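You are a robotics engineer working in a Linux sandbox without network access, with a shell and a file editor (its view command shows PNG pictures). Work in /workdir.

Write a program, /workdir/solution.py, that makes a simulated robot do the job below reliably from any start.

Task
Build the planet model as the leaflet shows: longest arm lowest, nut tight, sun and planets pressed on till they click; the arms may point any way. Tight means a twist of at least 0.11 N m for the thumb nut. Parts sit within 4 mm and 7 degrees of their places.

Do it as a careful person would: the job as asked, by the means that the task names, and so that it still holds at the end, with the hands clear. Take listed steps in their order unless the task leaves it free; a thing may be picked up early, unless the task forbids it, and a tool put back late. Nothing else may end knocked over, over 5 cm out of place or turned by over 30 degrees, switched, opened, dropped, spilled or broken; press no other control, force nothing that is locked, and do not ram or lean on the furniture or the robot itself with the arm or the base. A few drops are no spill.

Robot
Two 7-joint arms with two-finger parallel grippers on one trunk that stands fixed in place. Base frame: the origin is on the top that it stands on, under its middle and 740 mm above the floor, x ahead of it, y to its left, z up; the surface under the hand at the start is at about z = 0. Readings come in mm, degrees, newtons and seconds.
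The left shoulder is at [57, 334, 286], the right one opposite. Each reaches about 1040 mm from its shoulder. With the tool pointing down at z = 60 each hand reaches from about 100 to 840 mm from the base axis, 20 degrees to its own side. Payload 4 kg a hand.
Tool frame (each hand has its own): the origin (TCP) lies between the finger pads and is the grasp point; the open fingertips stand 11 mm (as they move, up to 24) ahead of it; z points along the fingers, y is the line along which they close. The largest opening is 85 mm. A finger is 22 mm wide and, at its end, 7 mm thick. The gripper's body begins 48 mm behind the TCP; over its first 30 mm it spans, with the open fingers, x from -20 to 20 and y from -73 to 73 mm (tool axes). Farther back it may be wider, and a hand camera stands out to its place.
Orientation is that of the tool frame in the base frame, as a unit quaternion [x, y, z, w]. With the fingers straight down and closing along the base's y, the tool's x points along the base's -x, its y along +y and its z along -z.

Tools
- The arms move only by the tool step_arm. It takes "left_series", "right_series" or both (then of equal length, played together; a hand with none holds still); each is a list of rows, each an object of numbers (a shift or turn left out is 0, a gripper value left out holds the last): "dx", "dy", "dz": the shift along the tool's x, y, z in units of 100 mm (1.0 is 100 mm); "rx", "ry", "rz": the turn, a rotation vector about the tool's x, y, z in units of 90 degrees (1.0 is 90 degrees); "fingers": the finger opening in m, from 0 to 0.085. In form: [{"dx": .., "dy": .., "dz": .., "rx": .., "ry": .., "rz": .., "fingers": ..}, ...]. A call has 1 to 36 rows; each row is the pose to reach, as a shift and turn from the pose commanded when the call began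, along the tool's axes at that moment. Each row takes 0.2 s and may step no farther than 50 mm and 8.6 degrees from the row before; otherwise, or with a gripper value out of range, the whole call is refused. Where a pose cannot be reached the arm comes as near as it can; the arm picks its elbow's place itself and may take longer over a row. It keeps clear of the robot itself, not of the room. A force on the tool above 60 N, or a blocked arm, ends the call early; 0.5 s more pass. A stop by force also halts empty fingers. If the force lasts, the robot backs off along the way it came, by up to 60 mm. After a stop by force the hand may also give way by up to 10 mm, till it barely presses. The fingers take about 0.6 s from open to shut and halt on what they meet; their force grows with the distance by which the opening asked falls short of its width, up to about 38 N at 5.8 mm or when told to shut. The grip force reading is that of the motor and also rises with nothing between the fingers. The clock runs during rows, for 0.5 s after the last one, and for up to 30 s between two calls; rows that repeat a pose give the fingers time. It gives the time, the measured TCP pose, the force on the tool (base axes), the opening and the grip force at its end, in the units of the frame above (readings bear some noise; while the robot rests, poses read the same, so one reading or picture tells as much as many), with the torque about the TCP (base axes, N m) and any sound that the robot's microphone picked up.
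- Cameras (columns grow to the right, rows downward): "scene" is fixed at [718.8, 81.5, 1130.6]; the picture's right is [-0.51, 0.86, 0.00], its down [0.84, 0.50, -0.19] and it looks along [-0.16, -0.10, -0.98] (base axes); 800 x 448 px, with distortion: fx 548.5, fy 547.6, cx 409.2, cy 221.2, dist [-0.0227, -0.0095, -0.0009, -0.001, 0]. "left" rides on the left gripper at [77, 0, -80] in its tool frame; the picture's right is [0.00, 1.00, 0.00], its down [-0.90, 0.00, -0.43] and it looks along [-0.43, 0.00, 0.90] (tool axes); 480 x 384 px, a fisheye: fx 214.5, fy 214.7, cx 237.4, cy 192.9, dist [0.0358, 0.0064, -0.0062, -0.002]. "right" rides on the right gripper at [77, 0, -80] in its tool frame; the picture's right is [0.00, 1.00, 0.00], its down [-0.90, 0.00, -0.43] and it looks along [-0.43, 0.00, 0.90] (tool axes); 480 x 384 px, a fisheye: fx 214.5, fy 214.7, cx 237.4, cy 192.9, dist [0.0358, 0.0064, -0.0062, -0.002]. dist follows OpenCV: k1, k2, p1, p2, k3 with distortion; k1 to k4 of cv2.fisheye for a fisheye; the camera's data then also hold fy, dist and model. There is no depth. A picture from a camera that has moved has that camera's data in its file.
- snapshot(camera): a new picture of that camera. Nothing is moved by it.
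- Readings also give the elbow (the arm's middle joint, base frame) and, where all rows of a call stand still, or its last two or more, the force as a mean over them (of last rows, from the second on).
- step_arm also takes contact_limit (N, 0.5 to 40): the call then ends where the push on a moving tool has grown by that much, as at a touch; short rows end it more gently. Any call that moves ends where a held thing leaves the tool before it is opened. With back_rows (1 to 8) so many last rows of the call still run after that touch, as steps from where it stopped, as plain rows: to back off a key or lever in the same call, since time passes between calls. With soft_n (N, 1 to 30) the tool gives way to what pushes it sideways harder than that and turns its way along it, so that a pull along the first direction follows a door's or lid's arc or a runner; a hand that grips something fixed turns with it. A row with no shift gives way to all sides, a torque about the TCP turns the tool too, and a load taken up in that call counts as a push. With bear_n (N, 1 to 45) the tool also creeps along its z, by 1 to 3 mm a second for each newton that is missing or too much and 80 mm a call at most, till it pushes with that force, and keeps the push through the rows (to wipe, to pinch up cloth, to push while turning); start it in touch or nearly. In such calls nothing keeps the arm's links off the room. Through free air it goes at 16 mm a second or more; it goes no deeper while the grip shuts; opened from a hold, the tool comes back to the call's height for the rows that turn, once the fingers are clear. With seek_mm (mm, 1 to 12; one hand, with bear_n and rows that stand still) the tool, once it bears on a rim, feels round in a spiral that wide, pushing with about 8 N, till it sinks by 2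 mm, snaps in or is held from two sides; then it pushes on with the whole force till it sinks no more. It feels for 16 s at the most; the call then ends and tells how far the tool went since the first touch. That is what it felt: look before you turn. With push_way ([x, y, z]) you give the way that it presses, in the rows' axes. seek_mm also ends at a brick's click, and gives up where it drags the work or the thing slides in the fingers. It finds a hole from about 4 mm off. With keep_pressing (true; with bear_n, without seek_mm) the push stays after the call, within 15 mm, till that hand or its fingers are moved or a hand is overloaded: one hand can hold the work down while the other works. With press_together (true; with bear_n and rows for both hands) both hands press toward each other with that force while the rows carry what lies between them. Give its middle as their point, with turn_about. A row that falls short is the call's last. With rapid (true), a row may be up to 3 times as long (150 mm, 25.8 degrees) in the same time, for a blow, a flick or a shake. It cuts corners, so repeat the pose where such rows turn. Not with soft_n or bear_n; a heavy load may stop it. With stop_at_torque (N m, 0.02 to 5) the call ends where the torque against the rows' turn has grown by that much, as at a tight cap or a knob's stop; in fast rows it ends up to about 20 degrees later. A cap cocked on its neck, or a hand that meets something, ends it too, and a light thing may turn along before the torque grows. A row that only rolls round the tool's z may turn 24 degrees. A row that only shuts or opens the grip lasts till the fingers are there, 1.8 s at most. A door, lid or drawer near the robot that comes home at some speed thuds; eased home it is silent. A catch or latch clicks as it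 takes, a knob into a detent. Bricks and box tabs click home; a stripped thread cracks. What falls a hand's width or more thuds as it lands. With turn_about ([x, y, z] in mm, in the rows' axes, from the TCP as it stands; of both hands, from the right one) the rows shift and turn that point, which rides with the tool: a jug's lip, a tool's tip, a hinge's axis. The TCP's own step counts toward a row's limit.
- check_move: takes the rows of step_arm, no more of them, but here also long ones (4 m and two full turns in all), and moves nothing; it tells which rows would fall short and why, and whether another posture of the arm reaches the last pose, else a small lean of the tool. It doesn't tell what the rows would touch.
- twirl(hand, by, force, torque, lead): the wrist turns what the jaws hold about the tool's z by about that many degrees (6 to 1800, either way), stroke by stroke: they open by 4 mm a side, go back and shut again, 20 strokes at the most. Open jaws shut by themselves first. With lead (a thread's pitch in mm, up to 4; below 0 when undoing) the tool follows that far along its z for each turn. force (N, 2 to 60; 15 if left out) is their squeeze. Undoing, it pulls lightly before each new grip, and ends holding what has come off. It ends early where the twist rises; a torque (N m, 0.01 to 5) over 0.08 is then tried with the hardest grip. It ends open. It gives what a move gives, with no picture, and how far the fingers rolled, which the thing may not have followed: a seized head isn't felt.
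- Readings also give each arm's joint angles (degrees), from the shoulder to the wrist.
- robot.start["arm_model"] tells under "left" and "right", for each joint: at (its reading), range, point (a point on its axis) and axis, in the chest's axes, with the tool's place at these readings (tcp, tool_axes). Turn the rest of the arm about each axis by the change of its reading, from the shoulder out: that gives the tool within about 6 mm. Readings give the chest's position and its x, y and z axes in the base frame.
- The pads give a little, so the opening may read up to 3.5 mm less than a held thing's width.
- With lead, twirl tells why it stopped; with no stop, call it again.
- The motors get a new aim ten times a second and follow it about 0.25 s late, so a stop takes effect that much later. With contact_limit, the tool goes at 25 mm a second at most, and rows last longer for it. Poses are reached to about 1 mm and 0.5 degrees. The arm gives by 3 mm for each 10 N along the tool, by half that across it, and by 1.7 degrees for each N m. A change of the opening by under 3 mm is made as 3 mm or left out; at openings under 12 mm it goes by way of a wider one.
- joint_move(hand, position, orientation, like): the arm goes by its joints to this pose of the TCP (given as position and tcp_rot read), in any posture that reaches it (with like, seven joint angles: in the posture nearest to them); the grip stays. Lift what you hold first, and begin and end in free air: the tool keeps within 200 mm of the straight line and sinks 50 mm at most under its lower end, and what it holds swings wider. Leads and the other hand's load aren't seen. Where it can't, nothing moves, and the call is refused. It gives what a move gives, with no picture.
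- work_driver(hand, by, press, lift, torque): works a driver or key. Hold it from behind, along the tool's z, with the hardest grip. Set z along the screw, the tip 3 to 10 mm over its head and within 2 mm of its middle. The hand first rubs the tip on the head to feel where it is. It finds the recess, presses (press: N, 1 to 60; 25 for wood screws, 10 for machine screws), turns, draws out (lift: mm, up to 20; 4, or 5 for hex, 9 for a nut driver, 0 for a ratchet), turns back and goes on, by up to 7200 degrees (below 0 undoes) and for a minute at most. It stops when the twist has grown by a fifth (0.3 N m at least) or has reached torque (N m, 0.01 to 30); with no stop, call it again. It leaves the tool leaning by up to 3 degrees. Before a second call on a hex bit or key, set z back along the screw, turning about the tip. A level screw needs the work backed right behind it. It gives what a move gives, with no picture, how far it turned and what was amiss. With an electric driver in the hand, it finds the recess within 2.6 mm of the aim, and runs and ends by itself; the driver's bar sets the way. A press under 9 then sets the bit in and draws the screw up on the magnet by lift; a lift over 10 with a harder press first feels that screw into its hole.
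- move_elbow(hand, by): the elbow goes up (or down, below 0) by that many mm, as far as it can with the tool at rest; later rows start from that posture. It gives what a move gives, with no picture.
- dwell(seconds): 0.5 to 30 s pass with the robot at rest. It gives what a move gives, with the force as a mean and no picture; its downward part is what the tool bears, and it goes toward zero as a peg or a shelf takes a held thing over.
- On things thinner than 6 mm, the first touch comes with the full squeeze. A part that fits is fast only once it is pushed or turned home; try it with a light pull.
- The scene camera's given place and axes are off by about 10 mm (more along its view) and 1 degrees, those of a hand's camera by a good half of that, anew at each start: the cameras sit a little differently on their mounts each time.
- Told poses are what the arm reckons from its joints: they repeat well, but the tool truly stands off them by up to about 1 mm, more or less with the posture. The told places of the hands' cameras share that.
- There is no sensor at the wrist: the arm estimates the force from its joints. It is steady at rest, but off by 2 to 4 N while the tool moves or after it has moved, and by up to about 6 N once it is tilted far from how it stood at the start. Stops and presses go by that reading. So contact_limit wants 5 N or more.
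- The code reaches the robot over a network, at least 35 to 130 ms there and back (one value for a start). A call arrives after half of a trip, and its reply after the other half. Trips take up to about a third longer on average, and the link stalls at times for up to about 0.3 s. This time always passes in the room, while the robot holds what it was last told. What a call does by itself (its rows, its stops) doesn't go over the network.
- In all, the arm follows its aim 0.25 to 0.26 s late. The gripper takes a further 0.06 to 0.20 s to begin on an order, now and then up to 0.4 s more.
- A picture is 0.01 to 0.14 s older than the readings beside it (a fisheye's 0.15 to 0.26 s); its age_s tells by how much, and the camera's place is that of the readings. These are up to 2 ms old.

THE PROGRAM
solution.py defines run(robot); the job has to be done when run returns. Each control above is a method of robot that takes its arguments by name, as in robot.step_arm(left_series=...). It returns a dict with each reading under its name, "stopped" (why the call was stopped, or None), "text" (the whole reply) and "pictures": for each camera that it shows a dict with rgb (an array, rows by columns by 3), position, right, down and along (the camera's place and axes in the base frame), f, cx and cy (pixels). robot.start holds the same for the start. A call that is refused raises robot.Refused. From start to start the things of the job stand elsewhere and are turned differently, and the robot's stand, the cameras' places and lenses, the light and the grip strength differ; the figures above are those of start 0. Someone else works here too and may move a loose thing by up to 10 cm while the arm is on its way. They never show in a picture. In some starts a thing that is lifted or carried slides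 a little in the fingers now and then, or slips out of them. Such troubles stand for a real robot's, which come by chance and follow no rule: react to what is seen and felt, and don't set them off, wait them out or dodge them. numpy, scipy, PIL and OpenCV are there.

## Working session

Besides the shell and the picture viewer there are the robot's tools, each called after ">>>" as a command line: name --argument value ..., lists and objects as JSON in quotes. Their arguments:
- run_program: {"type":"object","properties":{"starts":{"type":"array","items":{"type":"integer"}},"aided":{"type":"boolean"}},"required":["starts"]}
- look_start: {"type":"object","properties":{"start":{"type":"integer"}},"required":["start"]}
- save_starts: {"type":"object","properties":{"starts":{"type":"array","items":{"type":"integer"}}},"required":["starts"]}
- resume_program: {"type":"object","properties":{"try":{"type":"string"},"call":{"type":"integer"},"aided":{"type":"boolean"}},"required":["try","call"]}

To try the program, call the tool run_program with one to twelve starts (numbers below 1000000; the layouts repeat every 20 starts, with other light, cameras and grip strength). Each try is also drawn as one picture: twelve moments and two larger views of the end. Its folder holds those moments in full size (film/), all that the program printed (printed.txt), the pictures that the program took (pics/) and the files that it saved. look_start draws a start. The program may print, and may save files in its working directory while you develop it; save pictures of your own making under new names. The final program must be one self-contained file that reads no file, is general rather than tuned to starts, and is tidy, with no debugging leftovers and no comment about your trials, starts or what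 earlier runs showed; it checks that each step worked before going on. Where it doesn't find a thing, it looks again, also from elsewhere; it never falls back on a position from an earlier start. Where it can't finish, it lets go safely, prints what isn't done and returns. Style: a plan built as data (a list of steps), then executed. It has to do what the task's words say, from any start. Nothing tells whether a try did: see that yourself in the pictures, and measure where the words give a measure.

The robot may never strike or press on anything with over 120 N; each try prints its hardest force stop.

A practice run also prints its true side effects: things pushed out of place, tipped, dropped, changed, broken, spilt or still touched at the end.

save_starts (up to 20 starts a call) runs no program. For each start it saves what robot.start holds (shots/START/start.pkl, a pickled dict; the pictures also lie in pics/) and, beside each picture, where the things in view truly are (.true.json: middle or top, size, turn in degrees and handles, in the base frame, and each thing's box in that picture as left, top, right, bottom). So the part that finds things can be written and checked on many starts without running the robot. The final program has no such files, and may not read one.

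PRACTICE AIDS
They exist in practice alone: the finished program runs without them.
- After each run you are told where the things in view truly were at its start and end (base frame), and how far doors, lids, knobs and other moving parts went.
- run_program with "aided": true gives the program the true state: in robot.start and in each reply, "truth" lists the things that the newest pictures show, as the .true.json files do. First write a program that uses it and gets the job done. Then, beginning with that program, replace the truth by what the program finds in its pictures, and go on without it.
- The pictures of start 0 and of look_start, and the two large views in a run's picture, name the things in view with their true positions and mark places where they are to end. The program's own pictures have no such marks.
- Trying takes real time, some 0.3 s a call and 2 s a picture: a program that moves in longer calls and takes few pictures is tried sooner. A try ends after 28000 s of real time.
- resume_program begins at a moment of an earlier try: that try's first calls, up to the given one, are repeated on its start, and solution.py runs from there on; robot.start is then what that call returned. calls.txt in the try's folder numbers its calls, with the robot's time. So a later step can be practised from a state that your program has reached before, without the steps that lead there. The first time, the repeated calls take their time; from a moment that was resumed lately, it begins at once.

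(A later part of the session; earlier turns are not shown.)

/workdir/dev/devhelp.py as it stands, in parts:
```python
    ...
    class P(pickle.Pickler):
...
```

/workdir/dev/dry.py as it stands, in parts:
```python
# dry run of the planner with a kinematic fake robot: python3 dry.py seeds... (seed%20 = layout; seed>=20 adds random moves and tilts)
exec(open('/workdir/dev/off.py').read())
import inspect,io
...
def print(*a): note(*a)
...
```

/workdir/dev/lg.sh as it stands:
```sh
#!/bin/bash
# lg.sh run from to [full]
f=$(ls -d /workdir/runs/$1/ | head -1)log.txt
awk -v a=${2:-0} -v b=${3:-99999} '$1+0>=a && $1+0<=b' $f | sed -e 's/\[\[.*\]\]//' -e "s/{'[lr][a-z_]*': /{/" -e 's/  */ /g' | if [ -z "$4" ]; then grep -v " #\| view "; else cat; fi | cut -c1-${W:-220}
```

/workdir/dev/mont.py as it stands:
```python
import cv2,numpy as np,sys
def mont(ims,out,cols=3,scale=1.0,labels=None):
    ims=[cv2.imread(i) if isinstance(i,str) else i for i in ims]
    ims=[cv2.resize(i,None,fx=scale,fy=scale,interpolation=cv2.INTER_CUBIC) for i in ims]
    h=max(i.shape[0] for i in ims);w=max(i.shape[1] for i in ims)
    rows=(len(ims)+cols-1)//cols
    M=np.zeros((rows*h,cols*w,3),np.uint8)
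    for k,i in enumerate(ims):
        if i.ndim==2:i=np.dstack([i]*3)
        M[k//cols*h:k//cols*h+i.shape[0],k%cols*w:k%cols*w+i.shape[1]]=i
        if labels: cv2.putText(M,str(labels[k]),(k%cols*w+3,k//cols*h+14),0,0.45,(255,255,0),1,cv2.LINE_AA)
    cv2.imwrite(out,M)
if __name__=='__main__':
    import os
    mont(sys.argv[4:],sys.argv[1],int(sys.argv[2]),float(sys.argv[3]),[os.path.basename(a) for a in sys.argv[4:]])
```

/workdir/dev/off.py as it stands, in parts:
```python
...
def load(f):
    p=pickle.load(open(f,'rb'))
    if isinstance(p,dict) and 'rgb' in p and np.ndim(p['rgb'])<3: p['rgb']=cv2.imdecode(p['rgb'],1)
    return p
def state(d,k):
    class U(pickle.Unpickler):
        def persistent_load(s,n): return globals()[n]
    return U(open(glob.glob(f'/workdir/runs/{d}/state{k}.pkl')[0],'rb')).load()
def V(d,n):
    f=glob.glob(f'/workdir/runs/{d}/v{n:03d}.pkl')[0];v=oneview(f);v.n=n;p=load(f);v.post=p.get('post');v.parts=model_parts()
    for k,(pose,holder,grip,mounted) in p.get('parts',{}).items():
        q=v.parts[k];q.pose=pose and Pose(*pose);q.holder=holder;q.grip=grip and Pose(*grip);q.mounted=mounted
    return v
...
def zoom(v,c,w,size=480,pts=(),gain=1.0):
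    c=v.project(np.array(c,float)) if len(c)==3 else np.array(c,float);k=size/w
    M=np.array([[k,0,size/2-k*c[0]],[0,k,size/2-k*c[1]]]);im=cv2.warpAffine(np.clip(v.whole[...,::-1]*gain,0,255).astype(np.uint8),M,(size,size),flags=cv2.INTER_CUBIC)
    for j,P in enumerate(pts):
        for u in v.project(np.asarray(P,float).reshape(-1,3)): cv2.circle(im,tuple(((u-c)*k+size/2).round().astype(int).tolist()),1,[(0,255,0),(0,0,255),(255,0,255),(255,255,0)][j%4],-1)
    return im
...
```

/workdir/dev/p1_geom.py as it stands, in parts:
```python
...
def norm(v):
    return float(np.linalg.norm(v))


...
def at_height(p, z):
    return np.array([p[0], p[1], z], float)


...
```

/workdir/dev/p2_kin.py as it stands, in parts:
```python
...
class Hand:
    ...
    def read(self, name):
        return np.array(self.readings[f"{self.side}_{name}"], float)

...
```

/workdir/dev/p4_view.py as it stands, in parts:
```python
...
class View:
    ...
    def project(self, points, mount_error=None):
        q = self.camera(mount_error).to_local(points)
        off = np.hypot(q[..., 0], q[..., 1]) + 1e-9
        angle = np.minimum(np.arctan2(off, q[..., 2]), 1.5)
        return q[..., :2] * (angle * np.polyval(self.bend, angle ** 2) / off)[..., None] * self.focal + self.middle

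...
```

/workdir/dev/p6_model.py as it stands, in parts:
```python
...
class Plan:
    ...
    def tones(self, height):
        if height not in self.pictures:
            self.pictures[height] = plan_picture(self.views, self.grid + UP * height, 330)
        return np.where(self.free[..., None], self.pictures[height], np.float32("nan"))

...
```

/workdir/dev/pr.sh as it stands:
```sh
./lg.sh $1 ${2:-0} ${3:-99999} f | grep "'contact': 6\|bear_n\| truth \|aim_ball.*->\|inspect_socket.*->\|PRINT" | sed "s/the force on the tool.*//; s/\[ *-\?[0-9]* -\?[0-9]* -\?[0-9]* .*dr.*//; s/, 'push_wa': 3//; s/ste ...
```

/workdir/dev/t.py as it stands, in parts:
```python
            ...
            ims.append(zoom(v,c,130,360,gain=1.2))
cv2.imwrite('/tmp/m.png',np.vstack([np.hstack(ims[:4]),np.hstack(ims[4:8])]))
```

```bash
cd /workdir/dev; grep -h "search Mercury " ../runs/033_start118/log.txt | grep -v "Mercury arm" | cut -c1-150 | head -12; ./lg.sh 033_start118 505 560 f | grep -v " view " | cut -c1-190 | head -60
```

```text
126    search Mercury scores 0.56 0.50 0.41 q 0.60 0.39 0.43 0.42 0.25 0.39 <[681.2 154.1   6.1] tilt0@113 x@-0>
1011    search Mercury scores 0.43 0.43 0.37 q 0.24 0.23 0.29 0.21 0.19 0.21 None
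1022    search Mercury scores 0.45 0.38 0.34 q 0.46 0.24 0.50 0.40 0.46 0.19 None
1022    search Mercury scores  q None
1095    search Mercury scores 0.41 0.36 0.36 q 0.38 0.30 0.39 0.31 0.40 0.26 None
1095    search Mercury scores  q None
1238    search Mercury scores 0.41 0.40 0.39 q 0.19 0.10 0.31 0.22 0.26 0.28 None
1238    search Mercury scores  q None
1253    search Mercury scores 0.40 0.38 0.35 q 0.28 0.59 0.32 0.25 0.48 0.46 None
1253    search Mercury scores  q None
1322    search Mercury scores 0.38 0.36 0.35 q 0.44 0.36 0.36 0.44 0.32 0.33 None
1322    search Mercury scores  q None
507 #365 r step_ {14} p=[ 625.2 -206.4 91.5] F=[-0.1 -0.3 0. ] gap=84.8 [] [11 48 -2 74 2 58 8] dr6 wall252
509 #366 r step_ {2} p=[ 625.3 -209.8 94.6] F=[1.2 1.6 0.4] gap=84.8 [] [11 48 -2 74 2 58 8] dr6 wall249
511 #369 r step_ {3} p=[ 589.6 -114. 94.4] F=[0.6 0.3 0. ] gap=84.8 [] [21 47 -2 75 2 58 -2] dr4 wall247
512 search Mercury arm scores 0.43 0.43 0.39 q 0.83 0.83 0.83 <[ 652.6 -143.9 12.8] tilt12@-3 x@84>
512 = locate Mercury arm -> [v72 v73] <[ 652.6 -143.9 12.8] tilt12@-3 x@84>true[ 655.1 -144.2 9.5] tilt13 yaw22.0 (0.9s)
512 = choose_grasp Mercury arm -> [22.15 right <[ 654. -144. 29.8] tilt174@177 x@84> 50.00] (0.1s)
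515 #372 r step_ {8} p=[ 653.1 -139.6 76.6] F=[-0.2 -0.1 0.8] gap=66.0 [] [ 11 60 -16 53 12 74 54] dr39 wall301
516 #373 r step_ {1} p=[ 658.8 -144.6 74.8] F=[-1.2 -0.3 2.1] gap=66.0 [] [ 10 62 -17 50 13 76 61] dr40 wall307
518 #376 r step_ {1} p=[ 656.4 -144.2 52.1] F=[ 0.5 0.5 -0.8] gap=66.0 [] [ 10 63 -17 52 13 73 60] dr41 wall312
520 #377 r step_ {6, 'contact': 7} p=[ 654.8 -144.1 29.4] F=[ 0.3 -0.1 0.3] gap=66.0 [] [ 10 64 -16 53 13 70 60] dr42 wall316
521 #378 r step_ {1} p=[ 654. -143.3 29.6] F=[-0.5 0.4 0.4] gap=66.0 [] [ 10 64 -17 54 13 69 60] dr43 wall315
523 #379 r step_ {1} p=[ 655.4 -143.3 32.5] F=[2.4 1.9 4. ] gap=46.4 [] [ 10 64 -17 54 13 70 60] dr42 wall314
524 #380 r step_ {1} p=[ 654. -143.3 74.8] F=[ 0.3 0.1 -1.9] gap=46.4 [] [ 10 61 -17 52 13 74 60] dr41 wall304
525 #381 r step_ {2} p=[ 655.6 -143.7 77.9] F=[ 0. -0.6 -1.8] gap=46.4 [] [ 10 60 -17 52 13 74 60] dr41 wall302
525 = pick Mercury arm -> None <[-0.9 -0. 19.8] tilt174@79 x@-0>46.4 (1.1s)
526 = fit_in_hand Mercury arm v75 -> 0.84 <[-0.7 -0.3 20.1] tilt174@79 x@-0> (0.0s)
526 = best_goal Mercury arm -> <[479.6 -19.6 96.2] tilt0@0 x@-176> (0.1s)
526 > thread_on Mercury arm
528 #384 r move_ {'by': 200} p=[ 655.3 -143.5 77.8] F=[-0.2 -0.9 -1.3] gap=46.4 ['right hand out of reach, approached as far as the arm can: row 1'] [13 59 -7 52 4 74 64] dr18 wall300
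530 #385 r step_ {9} p=[577.5 -72.7 189.7] F=[ 0.5 1.1 -1.4] gap=46.4 [] [ 15 45 -20 64 10 75 102] dr49 wall235
531 #386 r move_ {'by': 200} p=[578.1 -72.5 188.7] F=[ 1. -0.5 -1.5] gap=46.4 ['right hand out of reach, approached as far as the arm can: row 1'] [ 20 44 -9 64 2 74 107] dr21 wall240
532 keys {'heard': 'thud', 'stopped in row 1 (right hand)': 'the held thing left the tool; the commanded pose is now the '}
532 #387 r step_ {6} p=[568.2 -66.6 194.9] F=[ 0.8 -1.2 -1.9] gap=0.0 ['heard: thud', 'stopped in row 1 (right hand): the held thing left the tool; the commanded pose is now the measured '] 
532 PRINT the right hand did not get there: stopped in row 1 (right hand): the held thing left the tool; the commanded pose is now the measured one
535 PRINT Mercury arm slipped out of the fingers
535 = is_on Mercury arm -> False (0.0s)
535 > pick Mercury arm
535 > locate Mercury arm
535 > search_for Mercury arm
537 #390 r step_ {6} p=[573.3 -95.5 203. ] F=[-0.7 -0.6 -0.1] gap=85.2 [] [23 40 0 68 -3 73 72] dr1 wall260
539 #391 r step_ {8} p=[ 577.9 -135.7 214.3] F=[ 0.1 0.7 -2. ] gap=85.2 [] [ 29 38 16 71 -11 73 22] dr39 wall268
540 #392 r step_ {1} p=[ 578.7 -140.3 215.6] F=[ 0.6 -0.3 -0.7] gap=85.2 [] [ 30 37 18 71 -11 73 16] dr43 wall269
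543 #395 r step_ {4} p=[512.9 -15.8 215. ] F=[1.3 1.1 0.6] gap=85.2 [] [ 44 37 17 72 -10 73 0] dr40 wall269
544 search Mercury arm scores q None
544 search Jupiter scores 0.91 q 0.92 <[635.4 -54.7 23.9] tilt0@-22 x@-0>
544 search Mercury arm scores q None
546 #398 r move_ {'by': 200} p=[513.3 -16.2 214.9] F=[1.4 1.3 0.6] gap=85.2 ['right hand out of reach, approached as far as the arm can: row 1'] [ 44 37 17 72 -10 73 0] dr39 wall269
549 #399 r step_ {12} p=[ 436.7 -423.2 397.4] F=[-0.5 1. 0. ] gap=85.2 [] [13 11 34 80 -6 92 5] dr36 wall330
550 #400 r step_ {4} p=[ 337.2 -490.2 439.8] F=[ 1.4 -0.2 -0.2] gap=85.2 [] [ 8 0 39 82 0 98 1] dr3 wall312
553 #401 l step_ {10} p=[287.1 198.6 206.1] F=[-0.1 -0.5 0. ] gap=85.2 [] [ 35 2 6 126 0 53 1] dr1 wall280
557 #404 l step_ {7} p=[563.7 195.2 206.5] F=[-0.2 0.2 -0.9] gap=85.2 [] [23 33 14 80 -8 67 6] dr33 wall287
```

View /workdir/runs/033_start118/film.png

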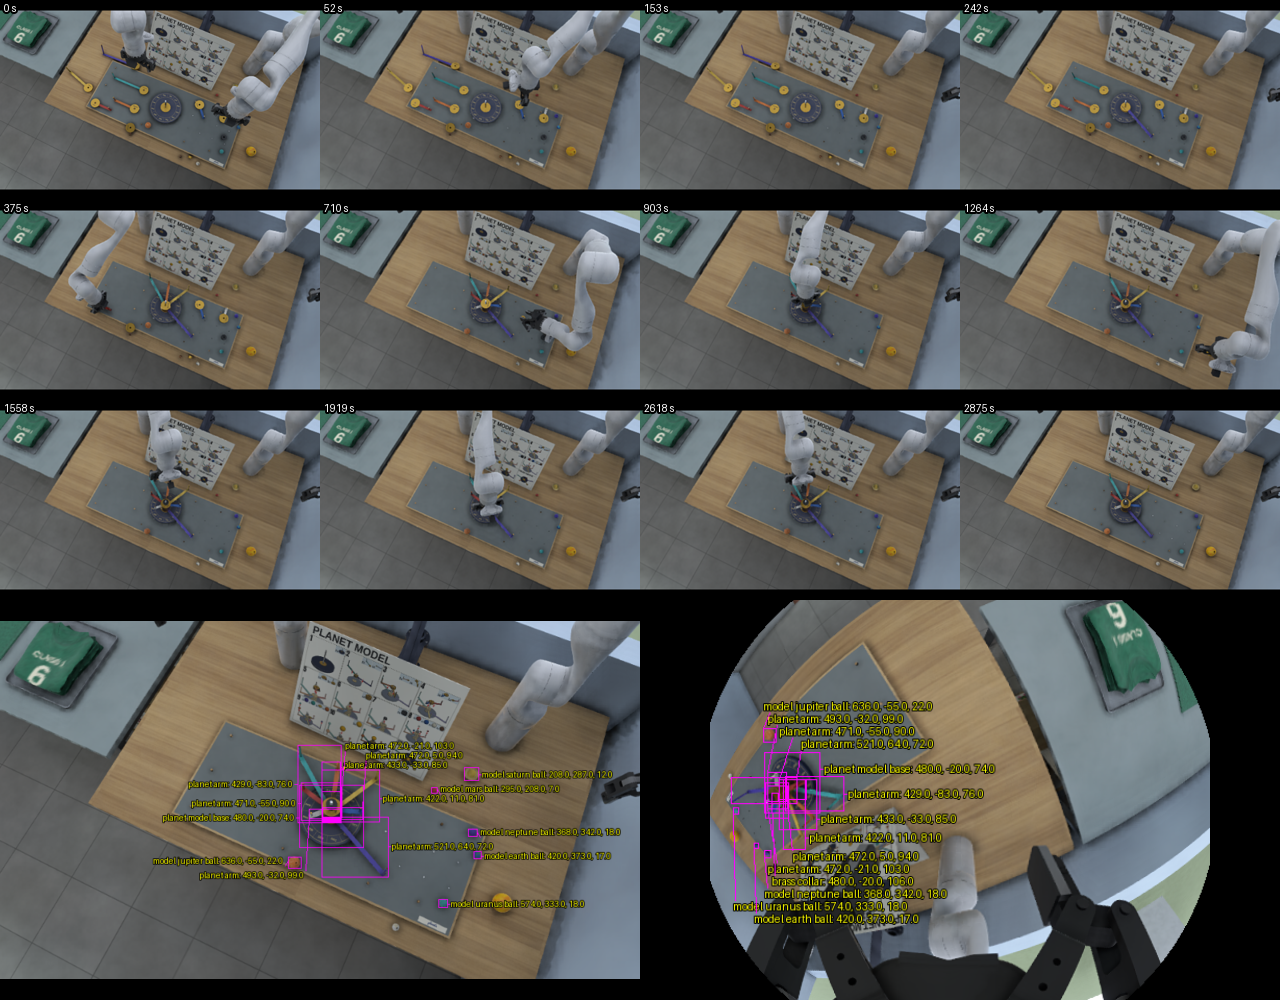

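```bash
cd /workdir/dev; ./lg.sh 033_start118 556 790 | grep -v "choose_grasp\|quality\|shows_at" | cut -c1-170 | head -50; grep "thud" ../runs/033_start118/log.txt | cut -c1-120; cat > /tmp/a.py <<'E'
exec(open('/workdir/dev/off.py').read())
name='033_start118';ims=[];P=np.array([681,154,7.])
for f in sorted(glob.glob(f'/workdir/runs/{name}/v*.pkl'))[60:125]:
    v=V(name,int(f[-7:-4]));u=v.project(P)
    if np.isfinite(v.tones(P[None])).all() and norm(v.eye-P)<420:
        im=zoom(v,P,110,200,gain=1.2);cv2.putText(im,f'{v.n} {v.tag[:20]}',(2,12),0,0.4,(0,0,255));ims.append(im)
print(len(ims));ims=ims[:24];ims+=[ims[0]*0]*(-len(ims)%6)
cv2.imwrite('/tmp/m.png',np.vstack([np.hstack(ims[i:i+6]) for i in range(0,len(ims),6)]))
E
python3 /tmp/a.py
```

```text
623 search Mercury arm scores 0.34 0.13 0.10 q 0.70 <[669.1 166.4 8.1] tilt10@-0 x@-125>
623 = search_for Mercury arm -> None (5.3s)
644 search Mercury arm scores 0.43 0.10 0.09 q 0.73 <[669.6 166.5 8.9] tilt11@-18 x@-125>
644 = locate Mercury arm -> [v92 v93] <[669.6 166.5 8.9] tilt11@-18 x@-125>true[670.8 166. 9.5] tilt11 yaw-124.0 (6.1s)
654 = pick Mercury arm -> None <[ 0.3 -0. 19.3] tilt175@-96 x@15>46.8 (6.3s)
655 = fit_in_hand Mercury arm v95 -> 0.65 <[-1.7 0. 17.7] tilt174@-126 x@15> (0.0s)
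655 = best_goal Mercury arm -> <[479.6 -19.6 96.2] tilt0@0 x@-160> (0.0s)
655 > thread_on Mercury arm
660 = fit_in_hand Mercury arm v96 -> 0.67 <[-1.8 -0.1 17.9] tilt175@-125 x@16> (0.0s)
660 = measure_post [v96] -> 0.15 [479.7 -19.53 0. ] (0.0s)
664 keys {'stopped in row 14 (left hand)': 'the force on the tool changed by as much as was asked; the c'}
664 = thread_on Mercury arm <[479.6 -19.6 96.2] tilt0@0 x@-160> -> None (0.3s)
669 > confirm Mercury arm
670 = confirm Mercury arm left -> None true[480.3 -19.2 95.5] tilt0 yaw-168.0 (0.0s)
670 PRINT done: put the Mercury arm on the post
670 STEP 8 put the collar on the post after call 484
670 = is_on collar -> False (0.0s)
670 > pick collar
670 > locate collar
679 search collar scores 0.41 q 0.45 <[663.1 205.2 9.8] tilt89@12 x@28>
679 = locate collar -> [v98 v99] <[663.1 205.2 9.8] tilt89@12 x@28>true[663. 205. 10.] tilt90 yaw-81.0 (1.5s)
690 = pick collar -> None <[-3. -0. 20.6] tilt99@179 x@176>20.4 (2.4s)
691 = fit_in_hand collar v101 -> 0.76 <[-3.6 -0. 20. ] tilt97@179 x@174> (0.0s)
691 = best_goal collar -> None (0.0s)
691 > set_down collar
706 truth ('del base', [480.0, -20.0, 74.0], 0, 90.0) ('collar', [446.0, 177.0, 21.0], 37, 141.0)
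710 = set_down collar -> None <[446.2 177. 17.8] tilt40@-110 x@-109> (0.5s)
710 > pick collar
710 > locate collar
719 search collar scores 0.94 q 0.88 <[448.4 183.7 15. ] tilt1@88 x@7>
719 = locate collar -> [v102 v103] <[448.4 183.7 15. ] tilt1@88 x@7>true[449. 183. 14.] tilt0 yaw134.0 (0.4s)
728 = pick collar -> None <[-0.1 -0. 19.8] tilt180@-39 x@72>20.4 (0.6s)
729 = fit_in_hand collar v105 -> 0.90 <[-0.4 0. 19.4] tilt178@-8 x@72> (0.0s)
729 = best_goal collar -> <[479.7 -19.5 125.8] tilt0@0 x@-110> (0.0s)
729 > thread_on collar
738 = fit_in_hand collar v106 -> 0.86 <[-0.3 -0. 19.5] tilt177@-6 x@72> (0.0s)
738 = measure_post [v106] -> 0.39 [479.46 -19.22 0. ] (0.0s)
741 = thread_on collar <[479.7 -19.5 125.8] tilt0@0 x@-110> -> None (0.2s)
745 > confirm collar
746 = confirm collar left -> None true[480. -20. 106.] tilt0 yaw28.0 (0.0s)
746 PRINT done: put the collar on the post
746 STEP 9 put the nut on the post after call 543
746 = is_on nut -> False (0.0s)
746 > pick nut
746 > locate nut
754 search nut scores 0.35 q 0.61 <[500.4 319.2 14.3] tilt4@60 x@-2>
754 = locate nut -> [v108 v109] <[500.4 319.2 15. ] tilt4@60 x@-2> (0.5s)
762 = pick nut -> None <[ 0.1 0. 19.7] tilt176@-5 x@62>26.0 (0.7s)
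764 = fit_in_hand nut v111 -> 0.84 <[-0.3 -0. 19.3] tilt177@-6 x@62> (0.0s)
764 = best_goal nut -> <[479.5 -19.2 125.8] tilt0@0 x@-100> (0.0s)
532     keys {'heard': 'thud', 'stopped in row 1 (right hand)': 'the held thing left the tool; the commanded pose is now
532       #387 r step_ {'right_s': 6} p=[568.2 -66.6 194.9] F=[ 0.8 -1.2 -1.9] gap=0.0 ['heard: thud', 'stopped in row 1
34
```

View /tmp/m.png

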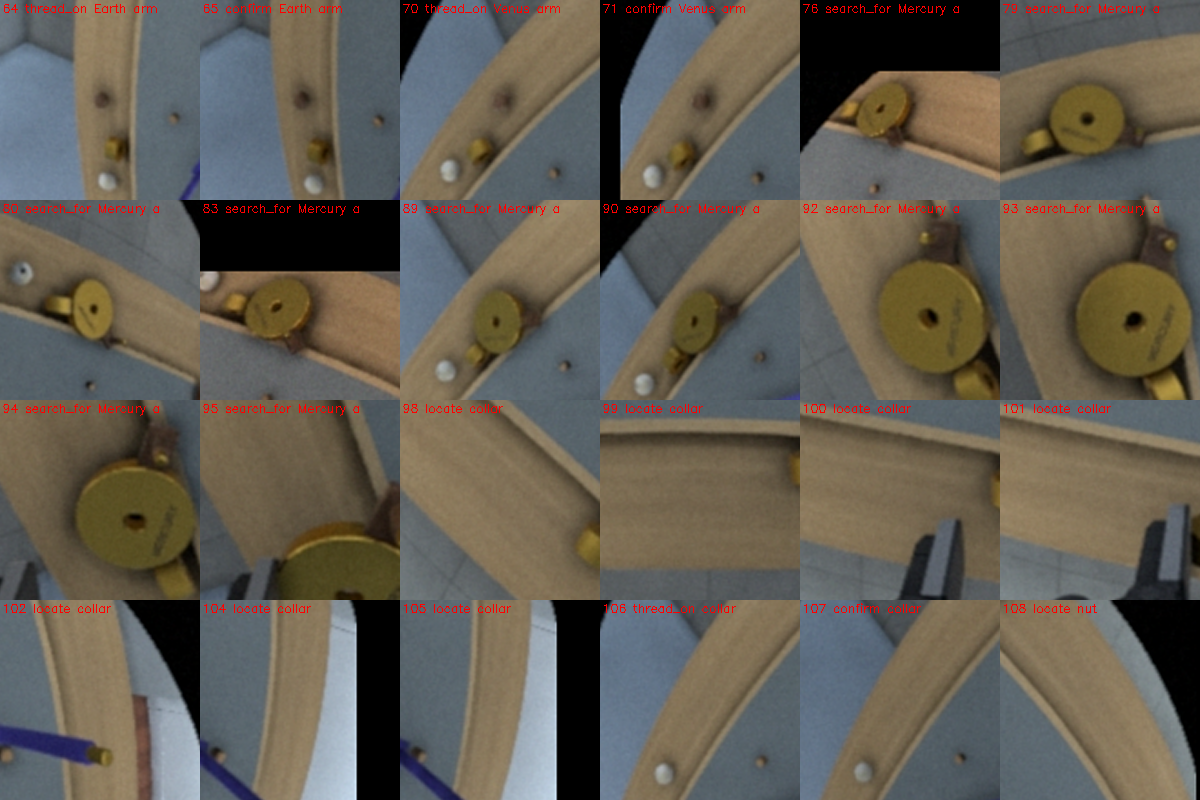

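```bash
cd /workdir/dev; grep "search nut\|is_on nut\|PRINT\|locate nut.*->\|pick nut.*->" ../runs/033_start112/log.txt | grep -v done | cut -c1-150 | head -48; echo; grep "search nut\|is_on nut\|locate nut.*->" ../runs/033_start113/log.txt | cut -c1-150; for s in 104 106 107 110 115 117 119 102; do grep "search nut" ../runs/033_start$s/log.txt | cut -c1-130; done
```

```text
114    search nut scores 0.35 0.23 0.22 q 0.69 <[592.4 219.7  14.7] tilt3@-171 x@-7>
256 PRINT   Uranus arm caught on the post, 63 mm above its place
360 PRINT   the right hand did not get there: stopped in row 1 (right hand): the held thing left the tool; the commanded pose is now the measured one
363 PRINT   Jupiter arm slipped out of the fingers
624    search nut scores 0.34 0.29 0.27 q 0.45 0.07 0.13 0.13 0.10 0.28 <[593.8 224.3  12.3] tilt28@-113 x@-0>
675 PRINT   nut is not to be seen at its place
696 PRINT   nut is not to be seen at its place
702    search nut scores 0.24 0.23 0.23 q 0.19 0.22 0.12 0.19 0.16 0.16 None
702    search nut scores 0.21 0.20 q 0.16 0.24 None
758    search nut scores 0.25 0.25 0.24 q 0.20 0.22 0.13 0.12 0.10 0.08 None
758    search nut scores  q None
855    search nut scores 0.28 0.27 0.26 q 0.14 0.12 0.11 0.17 0.09 0.08 None
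855    search nut scores  q None
855 PRINT   nut is nowhere to be seen
886 PRINT   nut is not to be seen at its place
891    search nut scores 0.24 0.23 0.22 q 0.17 0.21 0.21 0.16 0.17 0.11 None
891    search nut scores 0.21 0.21 q 0.29 0.23 None
942    search nut scores 0.24 0.24 0.23 q 0.17 0.17 0.18 0.23 0.11 0.11 None
942    search nut scores  q None
1038    search nut scores 0.27 0.26 0.26 q 0.15 0.10 0.23 0.17 0.08 0.16 None
1038    search nut scores 0.21 q 0.18 None
1038 PRINT   nut is nowhere to be seen
1065 PRINT   nut is not to be seen at its place
1071    search nut scores 0.25 0.24 0.23 q 0.24 0.22 0.24 0.11 0.18 None
1071    search nut scores 0.21 0.21 q 0.40 0.24 None
1126    search nut scores 0.25 0.24 0.24 q 0.19 0.14 0.11 0.25 0.14 0.09 None
1126    search nut scores 0.20 q 0.29 None
1226    search nut scores 0.27 0.27 0.25 q 0.11 0.14 0.16 0.20 0.14 0.09 None
1226    search nut scores 0.21 q 0.13 None
1226 PRINT   nut is nowhere to be seen
1556 PRINT   Mercury did not find its pin
1597 PRINT   the fingers met something beside Mercury
2163 PRINT   Venus did not find its pin
2364 PRINT   Earth did not find its pin
3196 PRINT end 2333 calls 389 views

123    search nut scores 0.32 0.23 0.21 q 0.84 <[584.  318.2  13.8] tilt3@-1 x@-6>
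568    search nut scores 0.32 0.23 q 0.17 0.23 None
574    search nut scores 0.33 0.22 0.21 q 0.36 0.22 0.26 None
643    search nut scores 0.35 0.26 0.24 q 0.20 0.19 0.30 0.16 0.15 0.22 None
643    search nut scores 0.22 0.21 0.20 q 0.29 0.27 0.34 None
790    search nut scores 0.35 0.26 0.26 q 0.16 0.17 0.16 0.19 0.22 0.22 None
790    search nut scores 0.22 q 0.27 None
807    search nut scores 0.34 0.22 0.22 q 0.72 <[584.2 318.4  14.2] tilt1@-47 x@-1>
814    search nut scores 0.29 0.29 q 0.59 0.16 <[582.5 317.7  15. ] tilt16@1 x@1>
125    search nut scores 0.49 0.20 q 0.29 0.13 <[644.9 154.1  13.3] tilt74@37 x@-43>
732    search nut scores 0.66 0.33 0.29 q 0.67 <[652.6 153.3  12.5] tilt32@0 x@1>
148    search nut scores 0.91 0.26 0.25 q 0.86 <[762.1  39.1   5.5] tilt2@92 x@2>
754    search nut scores 0.92 0.22 0.20 q 0.80 <[762.5  39.6   6.2] tilt1@162 x@3>
147    search nut scores 0.33 0.21 q 0.86 <[748.7 153.5  14.6] tilt2@-88 x@-2>
633    search nut scores 0.33 0.27 0.24 q 0.71 <[748.6 153.7  14.8] tilt4@-23 x@4>
123    search nut scores 0.39 0.28 q 0.63 0.20 <[619.7 142.5  13.7] tilt2@-9 x@-4>
549    search nut scores 0.33 0.28 0.28 q 0.63 <[618.8 143.2  13.9] tilt4@-19 x@5>
116    search nut scores 0.49 0.23 q 0.86 <[651.  165.3  14.3] tilt0@-89 x@13>
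778    search nut scores 0.55 0.30 0.27 q 0.70 <[650.6 165.4  15.1] tilt1@-98 x@-6>
119    search nut scores 0.40 0.21 q 0.85 <[503.1 359.9  14.4] tilt2@112 x@-0>
535    search nut scores 0.47 q 0.71 <[502.  360.1  15.1] tilt4@-28 x@7>
130    search nut scores 0.28 0.27 0.27 q 0.82 0.22 0.24 0.23 <[547.2 278.8  13.5] tilt2@9 x@-0>
558    search nut scores 0.36 0.25 q 0.50 0.46 <[546.7 276.8  12.4] tilt14@81 x@-7>
118    search nut scores 0.41 0.31 0.21 q 0.82 <[620.8 291.3  13.8] tilt2@12 x@-4>
652    search nut scores 0.37 0.33 0.22 q 0.57 0.15 <[620.7 290.5  14. ] tilt4@34 x@10>
```

```bash
cd /workdir/dev; ./lg.sh 033_start112 615 700 | grep -v "choose_grasp" | cut -c1-170 | head -50; ./lg.sh 033_start112 1226 1275 | cut -c1-150 | head -24; cat > /tmp/a.py <<'E'
exec(open('/workdir/dev/off.py').read())
ims=[]
for name,tags in(('033_start112',('confirm nut','locate nut','thread_on nut')),('033_start113',('locate nut',))):
  c=0
  for f in sorted(glob.glob(f'/workdir/runs/{name}/v*.pkl')):
    p=pickle.load(open(f,'rb'))
    if p['tag'] in tags and c<12:
        c+=1;v=V(name,int(f[-7:-4]));P=at_height(v.post,126) if 'locate' not in v.tag else np.array([593,222,15.] if '112' in name else [584,318,15.])
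        im=zoom(v,P,90,200,gain=1.3);cv2.putText(im,f'{v.n} {v.tag[:20]}',(2,12),0,0.4,(0,0,255));ims.append(im)
print(len(ims));ims=ims[:18];ims+=[ims[0]*0]*(-len(ims)%6)
cv2.imwrite('/tmp/m.png',np.vstack([np.hstack(ims[i:i+6]) for i in range(0,len(ims),6)]))
E
python3 /tmp/a.py
```

```text
617 > confirm collar
618 = shows_at collar [v96] <[482. 79.8 106.8] tilt0@0 x@-120> -> True (0.0s)
618 quality 0.75 <[480.7 79.6 107.7] tilt0@-148 x@-120>
618 = shows_at collar [v96] <[482. 79.8 106.8] tilt0@0 x@-120> -> True (0.0s)
618 = confirm collar left -> None true[480. 80. 106.] tilt0 yaw166.0 (0.0s)
618 PRINT done: put the collar on the post
618 STEP 9 put the nut on the post after call 491
618 = is_on nut -> False (0.0s)
618 > pick nut
618 > locate nut
624 search nut scores 0.34 0.29 0.27 q 0.45 0.07 0.13 0.13 0.10 0.28 <[593.8 224.3 12.3] tilt28@-113 x@-0>
624 = locate nut -> [v97 v98] <[593.8 224.3 15. ] tilt28@-113 x@-0> (1.7s)
636 = pick nut -> None <[-3.9 -0. 24.2] tilt175@179 x@64>26.0 (2.1s)
637 = fit_in_hand nut v100 -> 0.28 <[-3.9 -0. 24.2] tilt175@179 x@64> (0.0s)
637 = best_goal nut -> <[482. 79.8 125.8] tilt0@0 x@-90> (0.0s)
637 > thread_on nut
646 = fit_in_hand nut v101 -> 0.28 <[-3.9 -0. 24.2] tilt175@179 x@64> (0.0s)
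646 = measure_post [v101] -> 0.14 [481.86 79.73 0. ] (0.0s)
648 keys {'stopped in row 4 (left hand)': 'the force on the tool changed by as much as was asked; the c'}
656 keys {'the left tool went since the first touch': '[3.8, -1.8, -6.9]'}
656 truth ('del base', [480.0, 80.0, 74.0], 0, 90.0)
657 keys {'stopped in row 3 (left hand)': 'the force on the tool changed by as much as was asked; the c'}
660 = thread_on nut <[482. 79.8 125.8] tilt0@0 x@-90> -> None (0.3s)
663 > confirm nut
664 = shows_at nut [v102] <[481.9 79.7 125.8] tilt0@0 x@-90> -> True (0.0s)
664 quality 0.29 <[481.2 79.6 126.4] tilt0@-18 x@-90>
664 = shows_at nut [v102] <[481.9 79.7 125.8] tilt0@0 x@-90> -> False (0.0s)
666 = shows_at nut [v103] <[481.9 79.7 125.8] tilt0@0 x@-90> -> True (0.0s)
666 quality 0.31 <[482. 80.2 125.5] tilt0@-167 x@-90>
666 = shows_at nut [v103] <[481.9 79.7 125.8] tilt0@0 x@-90> -> False (0.0s)
666 > measure_arms 
670 = measure_post [v104 v105] -> 0.75 [482.6 79.58 0. ] (0.0s)
670 = measure_arms -> None [-68, -116, -148, 169, -64, 69, -161, -14] (0.3s)
673 = shows_at nut [v106] <[482.6 79.6 125.8] tilt0@0 x@-90> -> True (0.0s)
673 quality 0.32 <[482.3 79.4 125.8] tilt0@-63 x@-90>
673 = shows_at nut [v106] <[482.6 79.6 125.8] tilt0@0 x@-90> -> False (0.0s)
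675 = shows_at nut [v107] <[482.6 79.6 125.8] tilt0@0 x@-90> -> True (0.0s)
675 quality 0.39 <[482.9 80. 126.5] tilt0@36 x@-90>
675 = shows_at nut [v107] <[482.6 79.6 125.8] tilt0@0 x@-90> -> False (0.0s)
675 PRINT nut is not to be seen at its place
678 > measure_arms 
683 = measure_post [v108 v109] -> 0.21 [482.55 79.79 0. ] (0.0s)
683 = measure_arms -> None [-68, -116, -148, 169, -64, 69, -161, -14] (0.3s)
683 > confirm nut
685 = shows_at nut [v110] <[482.5 79.8 125.8] tilt0@0 x@0> -> True (0.0s)
685 quality 0.32 <[482.8 80.1 125.3] tilt0@10 x@0>
685 = shows_at nut [v110] <[482.5 79.8 125.8] tilt0@0 x@0> -> False (0.0s)
685 > measure_arms 
691 = measure_post [v111 v112] -> 0.18 [482.46 79.63 0. ] (0.0s)
691 = measure_arms -> None [-68, -116, -148, 169, -64, 69, -161, -14] (0.3s)
1226 search nut scores 0.27 0.27 0.25 q 0.11 0.14 0.16 0.20 0.14 0.09 None
1226 search nut scores 0.21 q 0.13 None
1226 PRINT nut is nowhere to be seen
1240 > measure_arms 
1247 = measure_post [v237 v238] -> 0.44 [482.47 79.44 0. ] (0.0s)
1247 = measure_arms -> None [-68, -116, -148, 169, -64, 69, -161, -14] (0.3s)
1247 > confirm nut
1249 = shows_at nut [v239] <[482.5 79.4 125.8] tilt0@0 x@0> -> True (0.0s)
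1249 quality 0.80 <[480.7 79.8 127.5] tilt0@122 x@-0>
1249 = shows_at nut [v239] <[482.5 79.4 125.8] tilt0@0 x@0> -> True (0.0s)
1249 = confirm nut -> None (0.0s)
1249 = is_on nut -> True (0.4s)
1249 PRINT done: put the nut on the post
1249 STEP 10 tighten the nut after call 997
1252 = measure_post [v240] -> 0.69 [482.07 80. 0. ] (0.0s)
14
```

View /tmp/m.png

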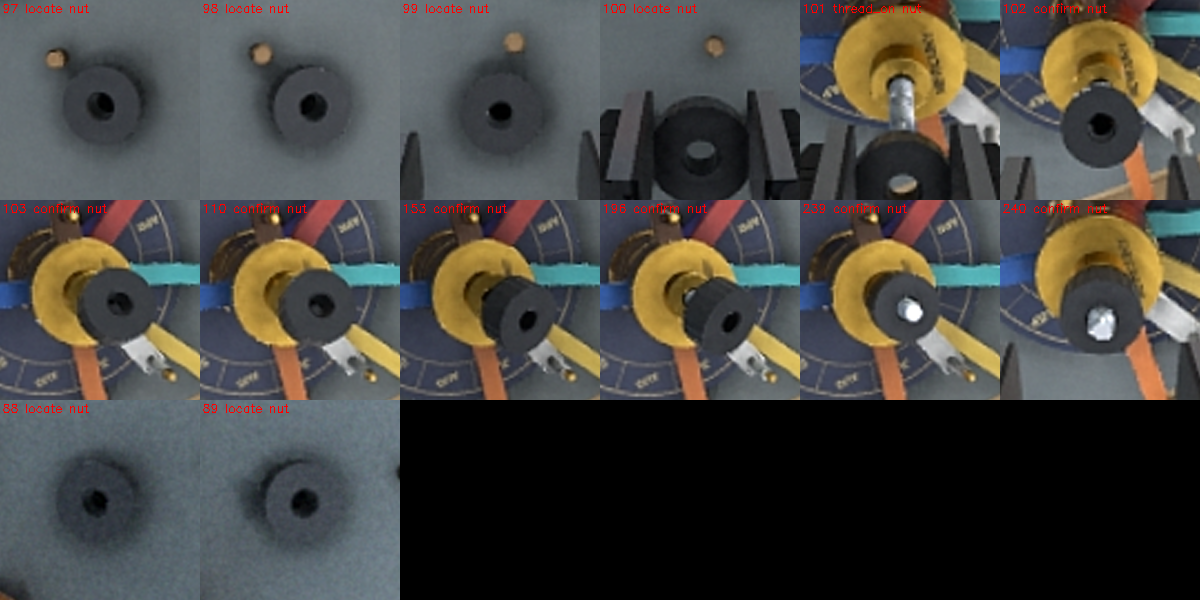

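```bash
cd /workdir/dev; for s in 104 106 107 110 112 113 115 117 118 119 102; do echo "$s $(grep -m1 -o "truth ('del base', \[[^]]*\]" ../runs/033_start$s/log.txt | cut -c19-) $(grep measure_post ../runs/033_start$s/log.txt | sed -n '1p;4p;7p;12p;18p;25p' | grep -o '\[ *[0-9][^v]*\]' | sed 's/ *0\. *\]/]/' | tr '\n' ' ')"; done; cat > /tmp/a.py <<'E'
exec(open('/workdir/dev/off.py').read())
for s in (104,106,107,110,112,113,115,117,118,119,102):
    b=state(f'033_start{s}',0);print(s,b.post.round(1),[h.mount_error.round(1) for h in b.hands])
E
python3 /tmp/a.py
```

```text
104  [480.0, 80.0, 74.0] [479.43  79.46] [479.44  79.38] [479.73  80.21] [480.22  80.12] [479.82  80.12] 
106  [426.0, 11.0, 74.0] [426.08   9.14] [425.53   9.39] [425.64   9.03] [425.51   8.91] [426.22   8.7] [425.54   9.37] 
107  [467.0, 0.0, 74.0] [466.74  -2.24] [466.83  -0.32] [466.83  -1.76] [466.3   -0.37] [467.29  -2.38] 
110  [480.0, 80.0, 74.0] [479.83  78.99] [480.31  78.9] [479.44  80.08] [479.98  79.87] [479.72  79.81] 
112  [480.0, 80.0, 74.0] [480.72  79.5] [480.58  79.59] [481.56  78.59] [482.6   79.58] [482.16  79.13] [480.98  78.57] 
113  [480.0, -20.0, 74.0] [481.38 -21.] [481.33 -21.14] [480.34 -19.79] [481.35 -21.05] [480.55 -19.68] 
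115  [480.0, 80.0, 74.0] [480.79  79.18] [479.32  79.84] [479.67  79.43] [480.9  79.4] [480.83  79.28] 
117  [480.0, -20.0, 74.0] [480.75 -20.32] [480.43 -20.57] [480.08 -21.06] [480.38 -20.4] [480.02 -20.54] 
118  [480.0, -20.0, 74.0] [479.53 -19.48] [479.66 -19.7] [479.56 -19.59] [479.63 -19.32] 
119  [430.0, -70.0, 74.0] [430.26 -70.03] [430.37 -69.92] [430.55 -69.49] [430.52 -70.1] [430.46 -69.88] 
102  [480.0, -20.0, 74.0] [480.01 -20.91] [480.16 -20.67] [479.98 -20.03] [479.93 -20.59] [480.32 -19.85] 
104 [479.6  79.4   0. ] [array([ 1.2,  2.4,  1.6,  0. , -0.3, -0.6]), array([-4.7, -1.1,  4.2,  0.1,  0.4,  0.5])]
106 [426.  10.   0.] [array([-0.1,  1.4, -6.8,  0.1,  0.1, -0.1]), array([ 1.5, -1.7, -0.2,  0.5, -0.2, -0.6])]
107 [466.6  -0.3   0. ] [array([-0.7,  0.3, -7.9,  0.5,  0.5, -0.1]), array([ 1. , -1.1, -7.9, -0.5, -0.2,  0.1])]
110 [479.6  78.9   0. ] [array([ 0.6,  0.3, -4.6,  0.3, -0.9,  0.1]), array([ 3.1, -2.9, -6.1,  0.1,  0.4,  0.2])]
112 [480.9  79.6   0. ] [array([-1.4,  5. , -2.9,  0.7, -0.3,  0.1]), array([ 0.3, -2.3, -9.9,  0.4, -0. ,  0.1])]
113 [480.9 -20.9   0. ] [array([-0.2, -0.7,  0. , -0.4, -0. ,  0. ]), array([ 0.4, -1.2, -6.6, -0.2,  0.2,  0.3])]
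115 [479.6  79.8   0. ] [array([-1.7,  3.8, -5.8, -0. ,  0.4, -0.2]), array([ 2. ,  1.6, -0.2, -0.7, -0.6, -0.5])]
117 [480.5 -20.2   0. ] [array([-5.4, -4.4,  2.6,  0.1, -0.3, -0.6]), array([-4.6, -3.4, -4.9, -0.6,  0.5,  0. ])]
118 [479.6 -19.7   0. ] [array([-4.6, -1.1, -5.7,  0.7,  0.8, -0. ]), array([ 2.7,  0.8, -3.1,  0.5, -0.1, -0.4])]
119 [430.2 -70.    0. ] [array([-0.1,  2.7,  8.4, -0.5,  0.4,  0.2]), array([-2.2,  1.6,  6.7,  0.5,  0.5, -0.2])]
102 [479.8 -20.7   0. ] [array([-7.7,  3.1, -3.8,  0.2, -0.1,  0.2]), array([-1.1,  4.8,  1.2,  0.1,  0.4,  0. ])]
```

```bash
cd /workdir/dev; f(){ ./lg.sh $1 $2 $3 f | grep -v " view \|choose_grasp\|keys" | sed "s/the force on the tool.*//; s/\[ *-\?[0-9]* -\?[0-9]* -\?[0-9]* .*dr.*//" | cut -c1-170; }; f 033_start112 215 246 | tail -16; echo; f 033_start115 250 281 | tail -14; echo; f 033_start106 365 400 | tail -14
```

```text
228 = best_goal Uranus arm -> <[480.7 79.5 41.6] tilt0@0 x@-108> (0.0s)
228 > thread_on Uranus arm
231 #173 r step_ {9} p=[455.9 5. 178.8] F=[ 1. 1.9 -1.3] gap=12.1 [] 
232 = fit_in_hand Uranus arm v42 -> 0.75 <[62.6 -0.7 54.1] tilt156@0 x@180> (0.0s)
232 = measure_post [v42] -> 0.23 [480.82 79.29 0. ] (0.0s)
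233 #176 r step_ {1} p=[456.1 4.4 170. ] F=[ 1.8 1.5 -2.8] gap=12.1 [] 
234 #177 r step_ {2} p=[457.1 4. 171.4] F=[-0.7 1.7 -1.8] gap=12.1 [] 
235 #178 r step_ {2} p=[457. 3.9 170.6] F=[ 0.8 2.4 -2.8] gap=12.1 [] 
236 #179 r step_ {2} p=[456.9 3.9 171.5] F=[ 2.5 1.9 -0.6] gap=12.1 [] 
239 #180 r step_ {27, 'contact': 7} p=[456.2 4.3 128.7] F=[ 2.1 1.2 -0.4] gap=12.1 ['stopped in row 13 (right hand): 
240 #181 r step_ {17, 'contact': 9} p=[456.3 4.3 128.5] F=[ 0.8 1.3 -0.6] gap=12.1 ['stopped in row 3 (right hand): 
241 #182 r step_ {17, 'contact': 9} p=[456. 4.4 128.2] F=[ 0.4 1.2 -0.4] gap=12.1 ['stopped in row 3 (right hand): 
242 #183 r step_ {17, 'contact': 9} p=[456.3 4.4 128.5] F=[0.4 1. 1.5] gap=12.1 ['stopped in row 3 (right hand): 
244 #184 r step_ {2} p=[457. 4.6 179. ] F=[ 2.9 1.3 -1.8] gap=12.1 [] 
244 > set_down Uranus arm
246 #185 r step_ {8} p=[398.4 -20. 181.1] F=[ 0.7 0.3 -2.4] gap=12.1 [] 

262 = fit_in_hand Uranus arm v43 -> 0.77 <[56.2 -0.3 64.3] tilt147@-1 x@180> (0.0s)
262 = measure_post [v43] -> 0.41 [479.15 79.76 0. ] (0.0s)
263 #192 r step_ {1} p=[454. 1.4 169.9] F=[-0.1 -0.2 -0.1] gap=11.9 [] 
266 #193 r step_ {27, 'contact': 7} p=[453.8 1.5 128.9] F=[-1. -2.8 0.8] gap=11.9 ['stopped in row 12 (right hand): 
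267 #194 r step_ {17, 'contact': 9} p=[453.6 1.5 128.4] F=[-0.8 -0.3 1.6] gap=11.9 ['stopped in row 3 (right hand): 
268 #195 r step_ {17, 'contact': 9} p=[453.8 1.4 128.5] F=[-1.4 -0.9 1.9] gap=11.9 ['stopped in row 3 (right hand): 
269 #196 r step_ {17, 'contact': 9} p=[454. 1.4 128.2] F=[-1.5 0.3 1.8] gap=11.9 ['stopped in row 3 (right hand): 
270 #197 r step_ {2} p=[454. 2.4 177.7] F=[-2.1 0.1 -1.9] gap=11.9 [] 
270 > set_down Uranus arm
274 #198 r move_ {'by': 200} p=[454.3 2.2 177.7] F=[-0.8 -1.1 -0.8] gap=11.9 ['right hand out of reach, approached as far as the arm can: row 1'] 
276 #199 r step_ {9} p=[383.9 -57.4 167.6] F=[-0.4 1.5 -1.1] gap=11.9 [] 
278 #200 r step_ {7} p=[ 356.6 -115.8 129. ] F=[ 0.3 -0.6 -3.3] gap=11.9 [] 
279 #201 r move_ {'by': 200} p=[ 357. -115.7 129.1] F=[ 0.1 -1. -1.5] gap=11.9 ['right hand out of reach, approached as far as the arm can: row 1'] 
281 #202 r step_ {6} p=[ 367.7 -169.1 120.5] F=[-0.8 -0.3 -2.1] gap=11.9 [] 

384 = best_goal Saturn arm -> <[425.5 9. 50.8] tilt0@0 x@80> (0.0s)
384 > thread_on Saturn arm
386 #275 l move_ {'by': 200} p=[ 254.5 -224. 78.9] F=[ 0.2 2. -1.4] gap=12.0 ['left hand out of reach, approached as far as the arm can: row 1'] 
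390 #276 l step_ {13} p=[434.2 56.1 173.9] F=[ 1.4 -0.5 -1.8] gap=12.0 [] 
391 = fit_in_hand Saturn arm v52 -> 0.74 <[46.9 -0.1 20.3] tilt177@6 x@-180> (0.0s)
391 = measure_post [v52] -> 0.32 [425.55 9.27 0. ] (0.0s)
392 #279 l step_ {1} p=[433.8 56.9 164.1] F=[ 1.4 0. -2.2] gap=12.0 [] 
392 #280 l step_ {2} p=[434.1 56.5 164.4] F=[ 1.4 0.2 -1.8] gap=12.0 [] 
395 #281 l step_ {25, 'contact': 7} p=[434. 57.1 135.1] F=[ 1.8 1.9 -0.7] gap=12.0 ['stopped in row 9 (left hand): 
397 #282 l step_ {18, 'contact': 9} p=[434.1 56.8 124. ] F=[0.6 0.7 0.7] gap=12.0 ['stopped in row 6 (left hand): 
398 #283 l step_ {15, 'contact': 9} p=[434.1 56.8 123.9] F=[0.6 0.3 0.7] gap=12.0 ['stopped in row 3 (left hand): 
399 #284 l step_ {15, 'contact': 9} p=[434.1 56.8 123.7] F=[0.2 0.1 0.7] gap=12.0 ['stopped in row 3 (left hand): 
400 #285 l step_ {2} p=[433.6 56.5 173. ] F=[ 1.5 -1.6 -1.7] gap=12.0 [] 
400 > set_down Saturn arm
```

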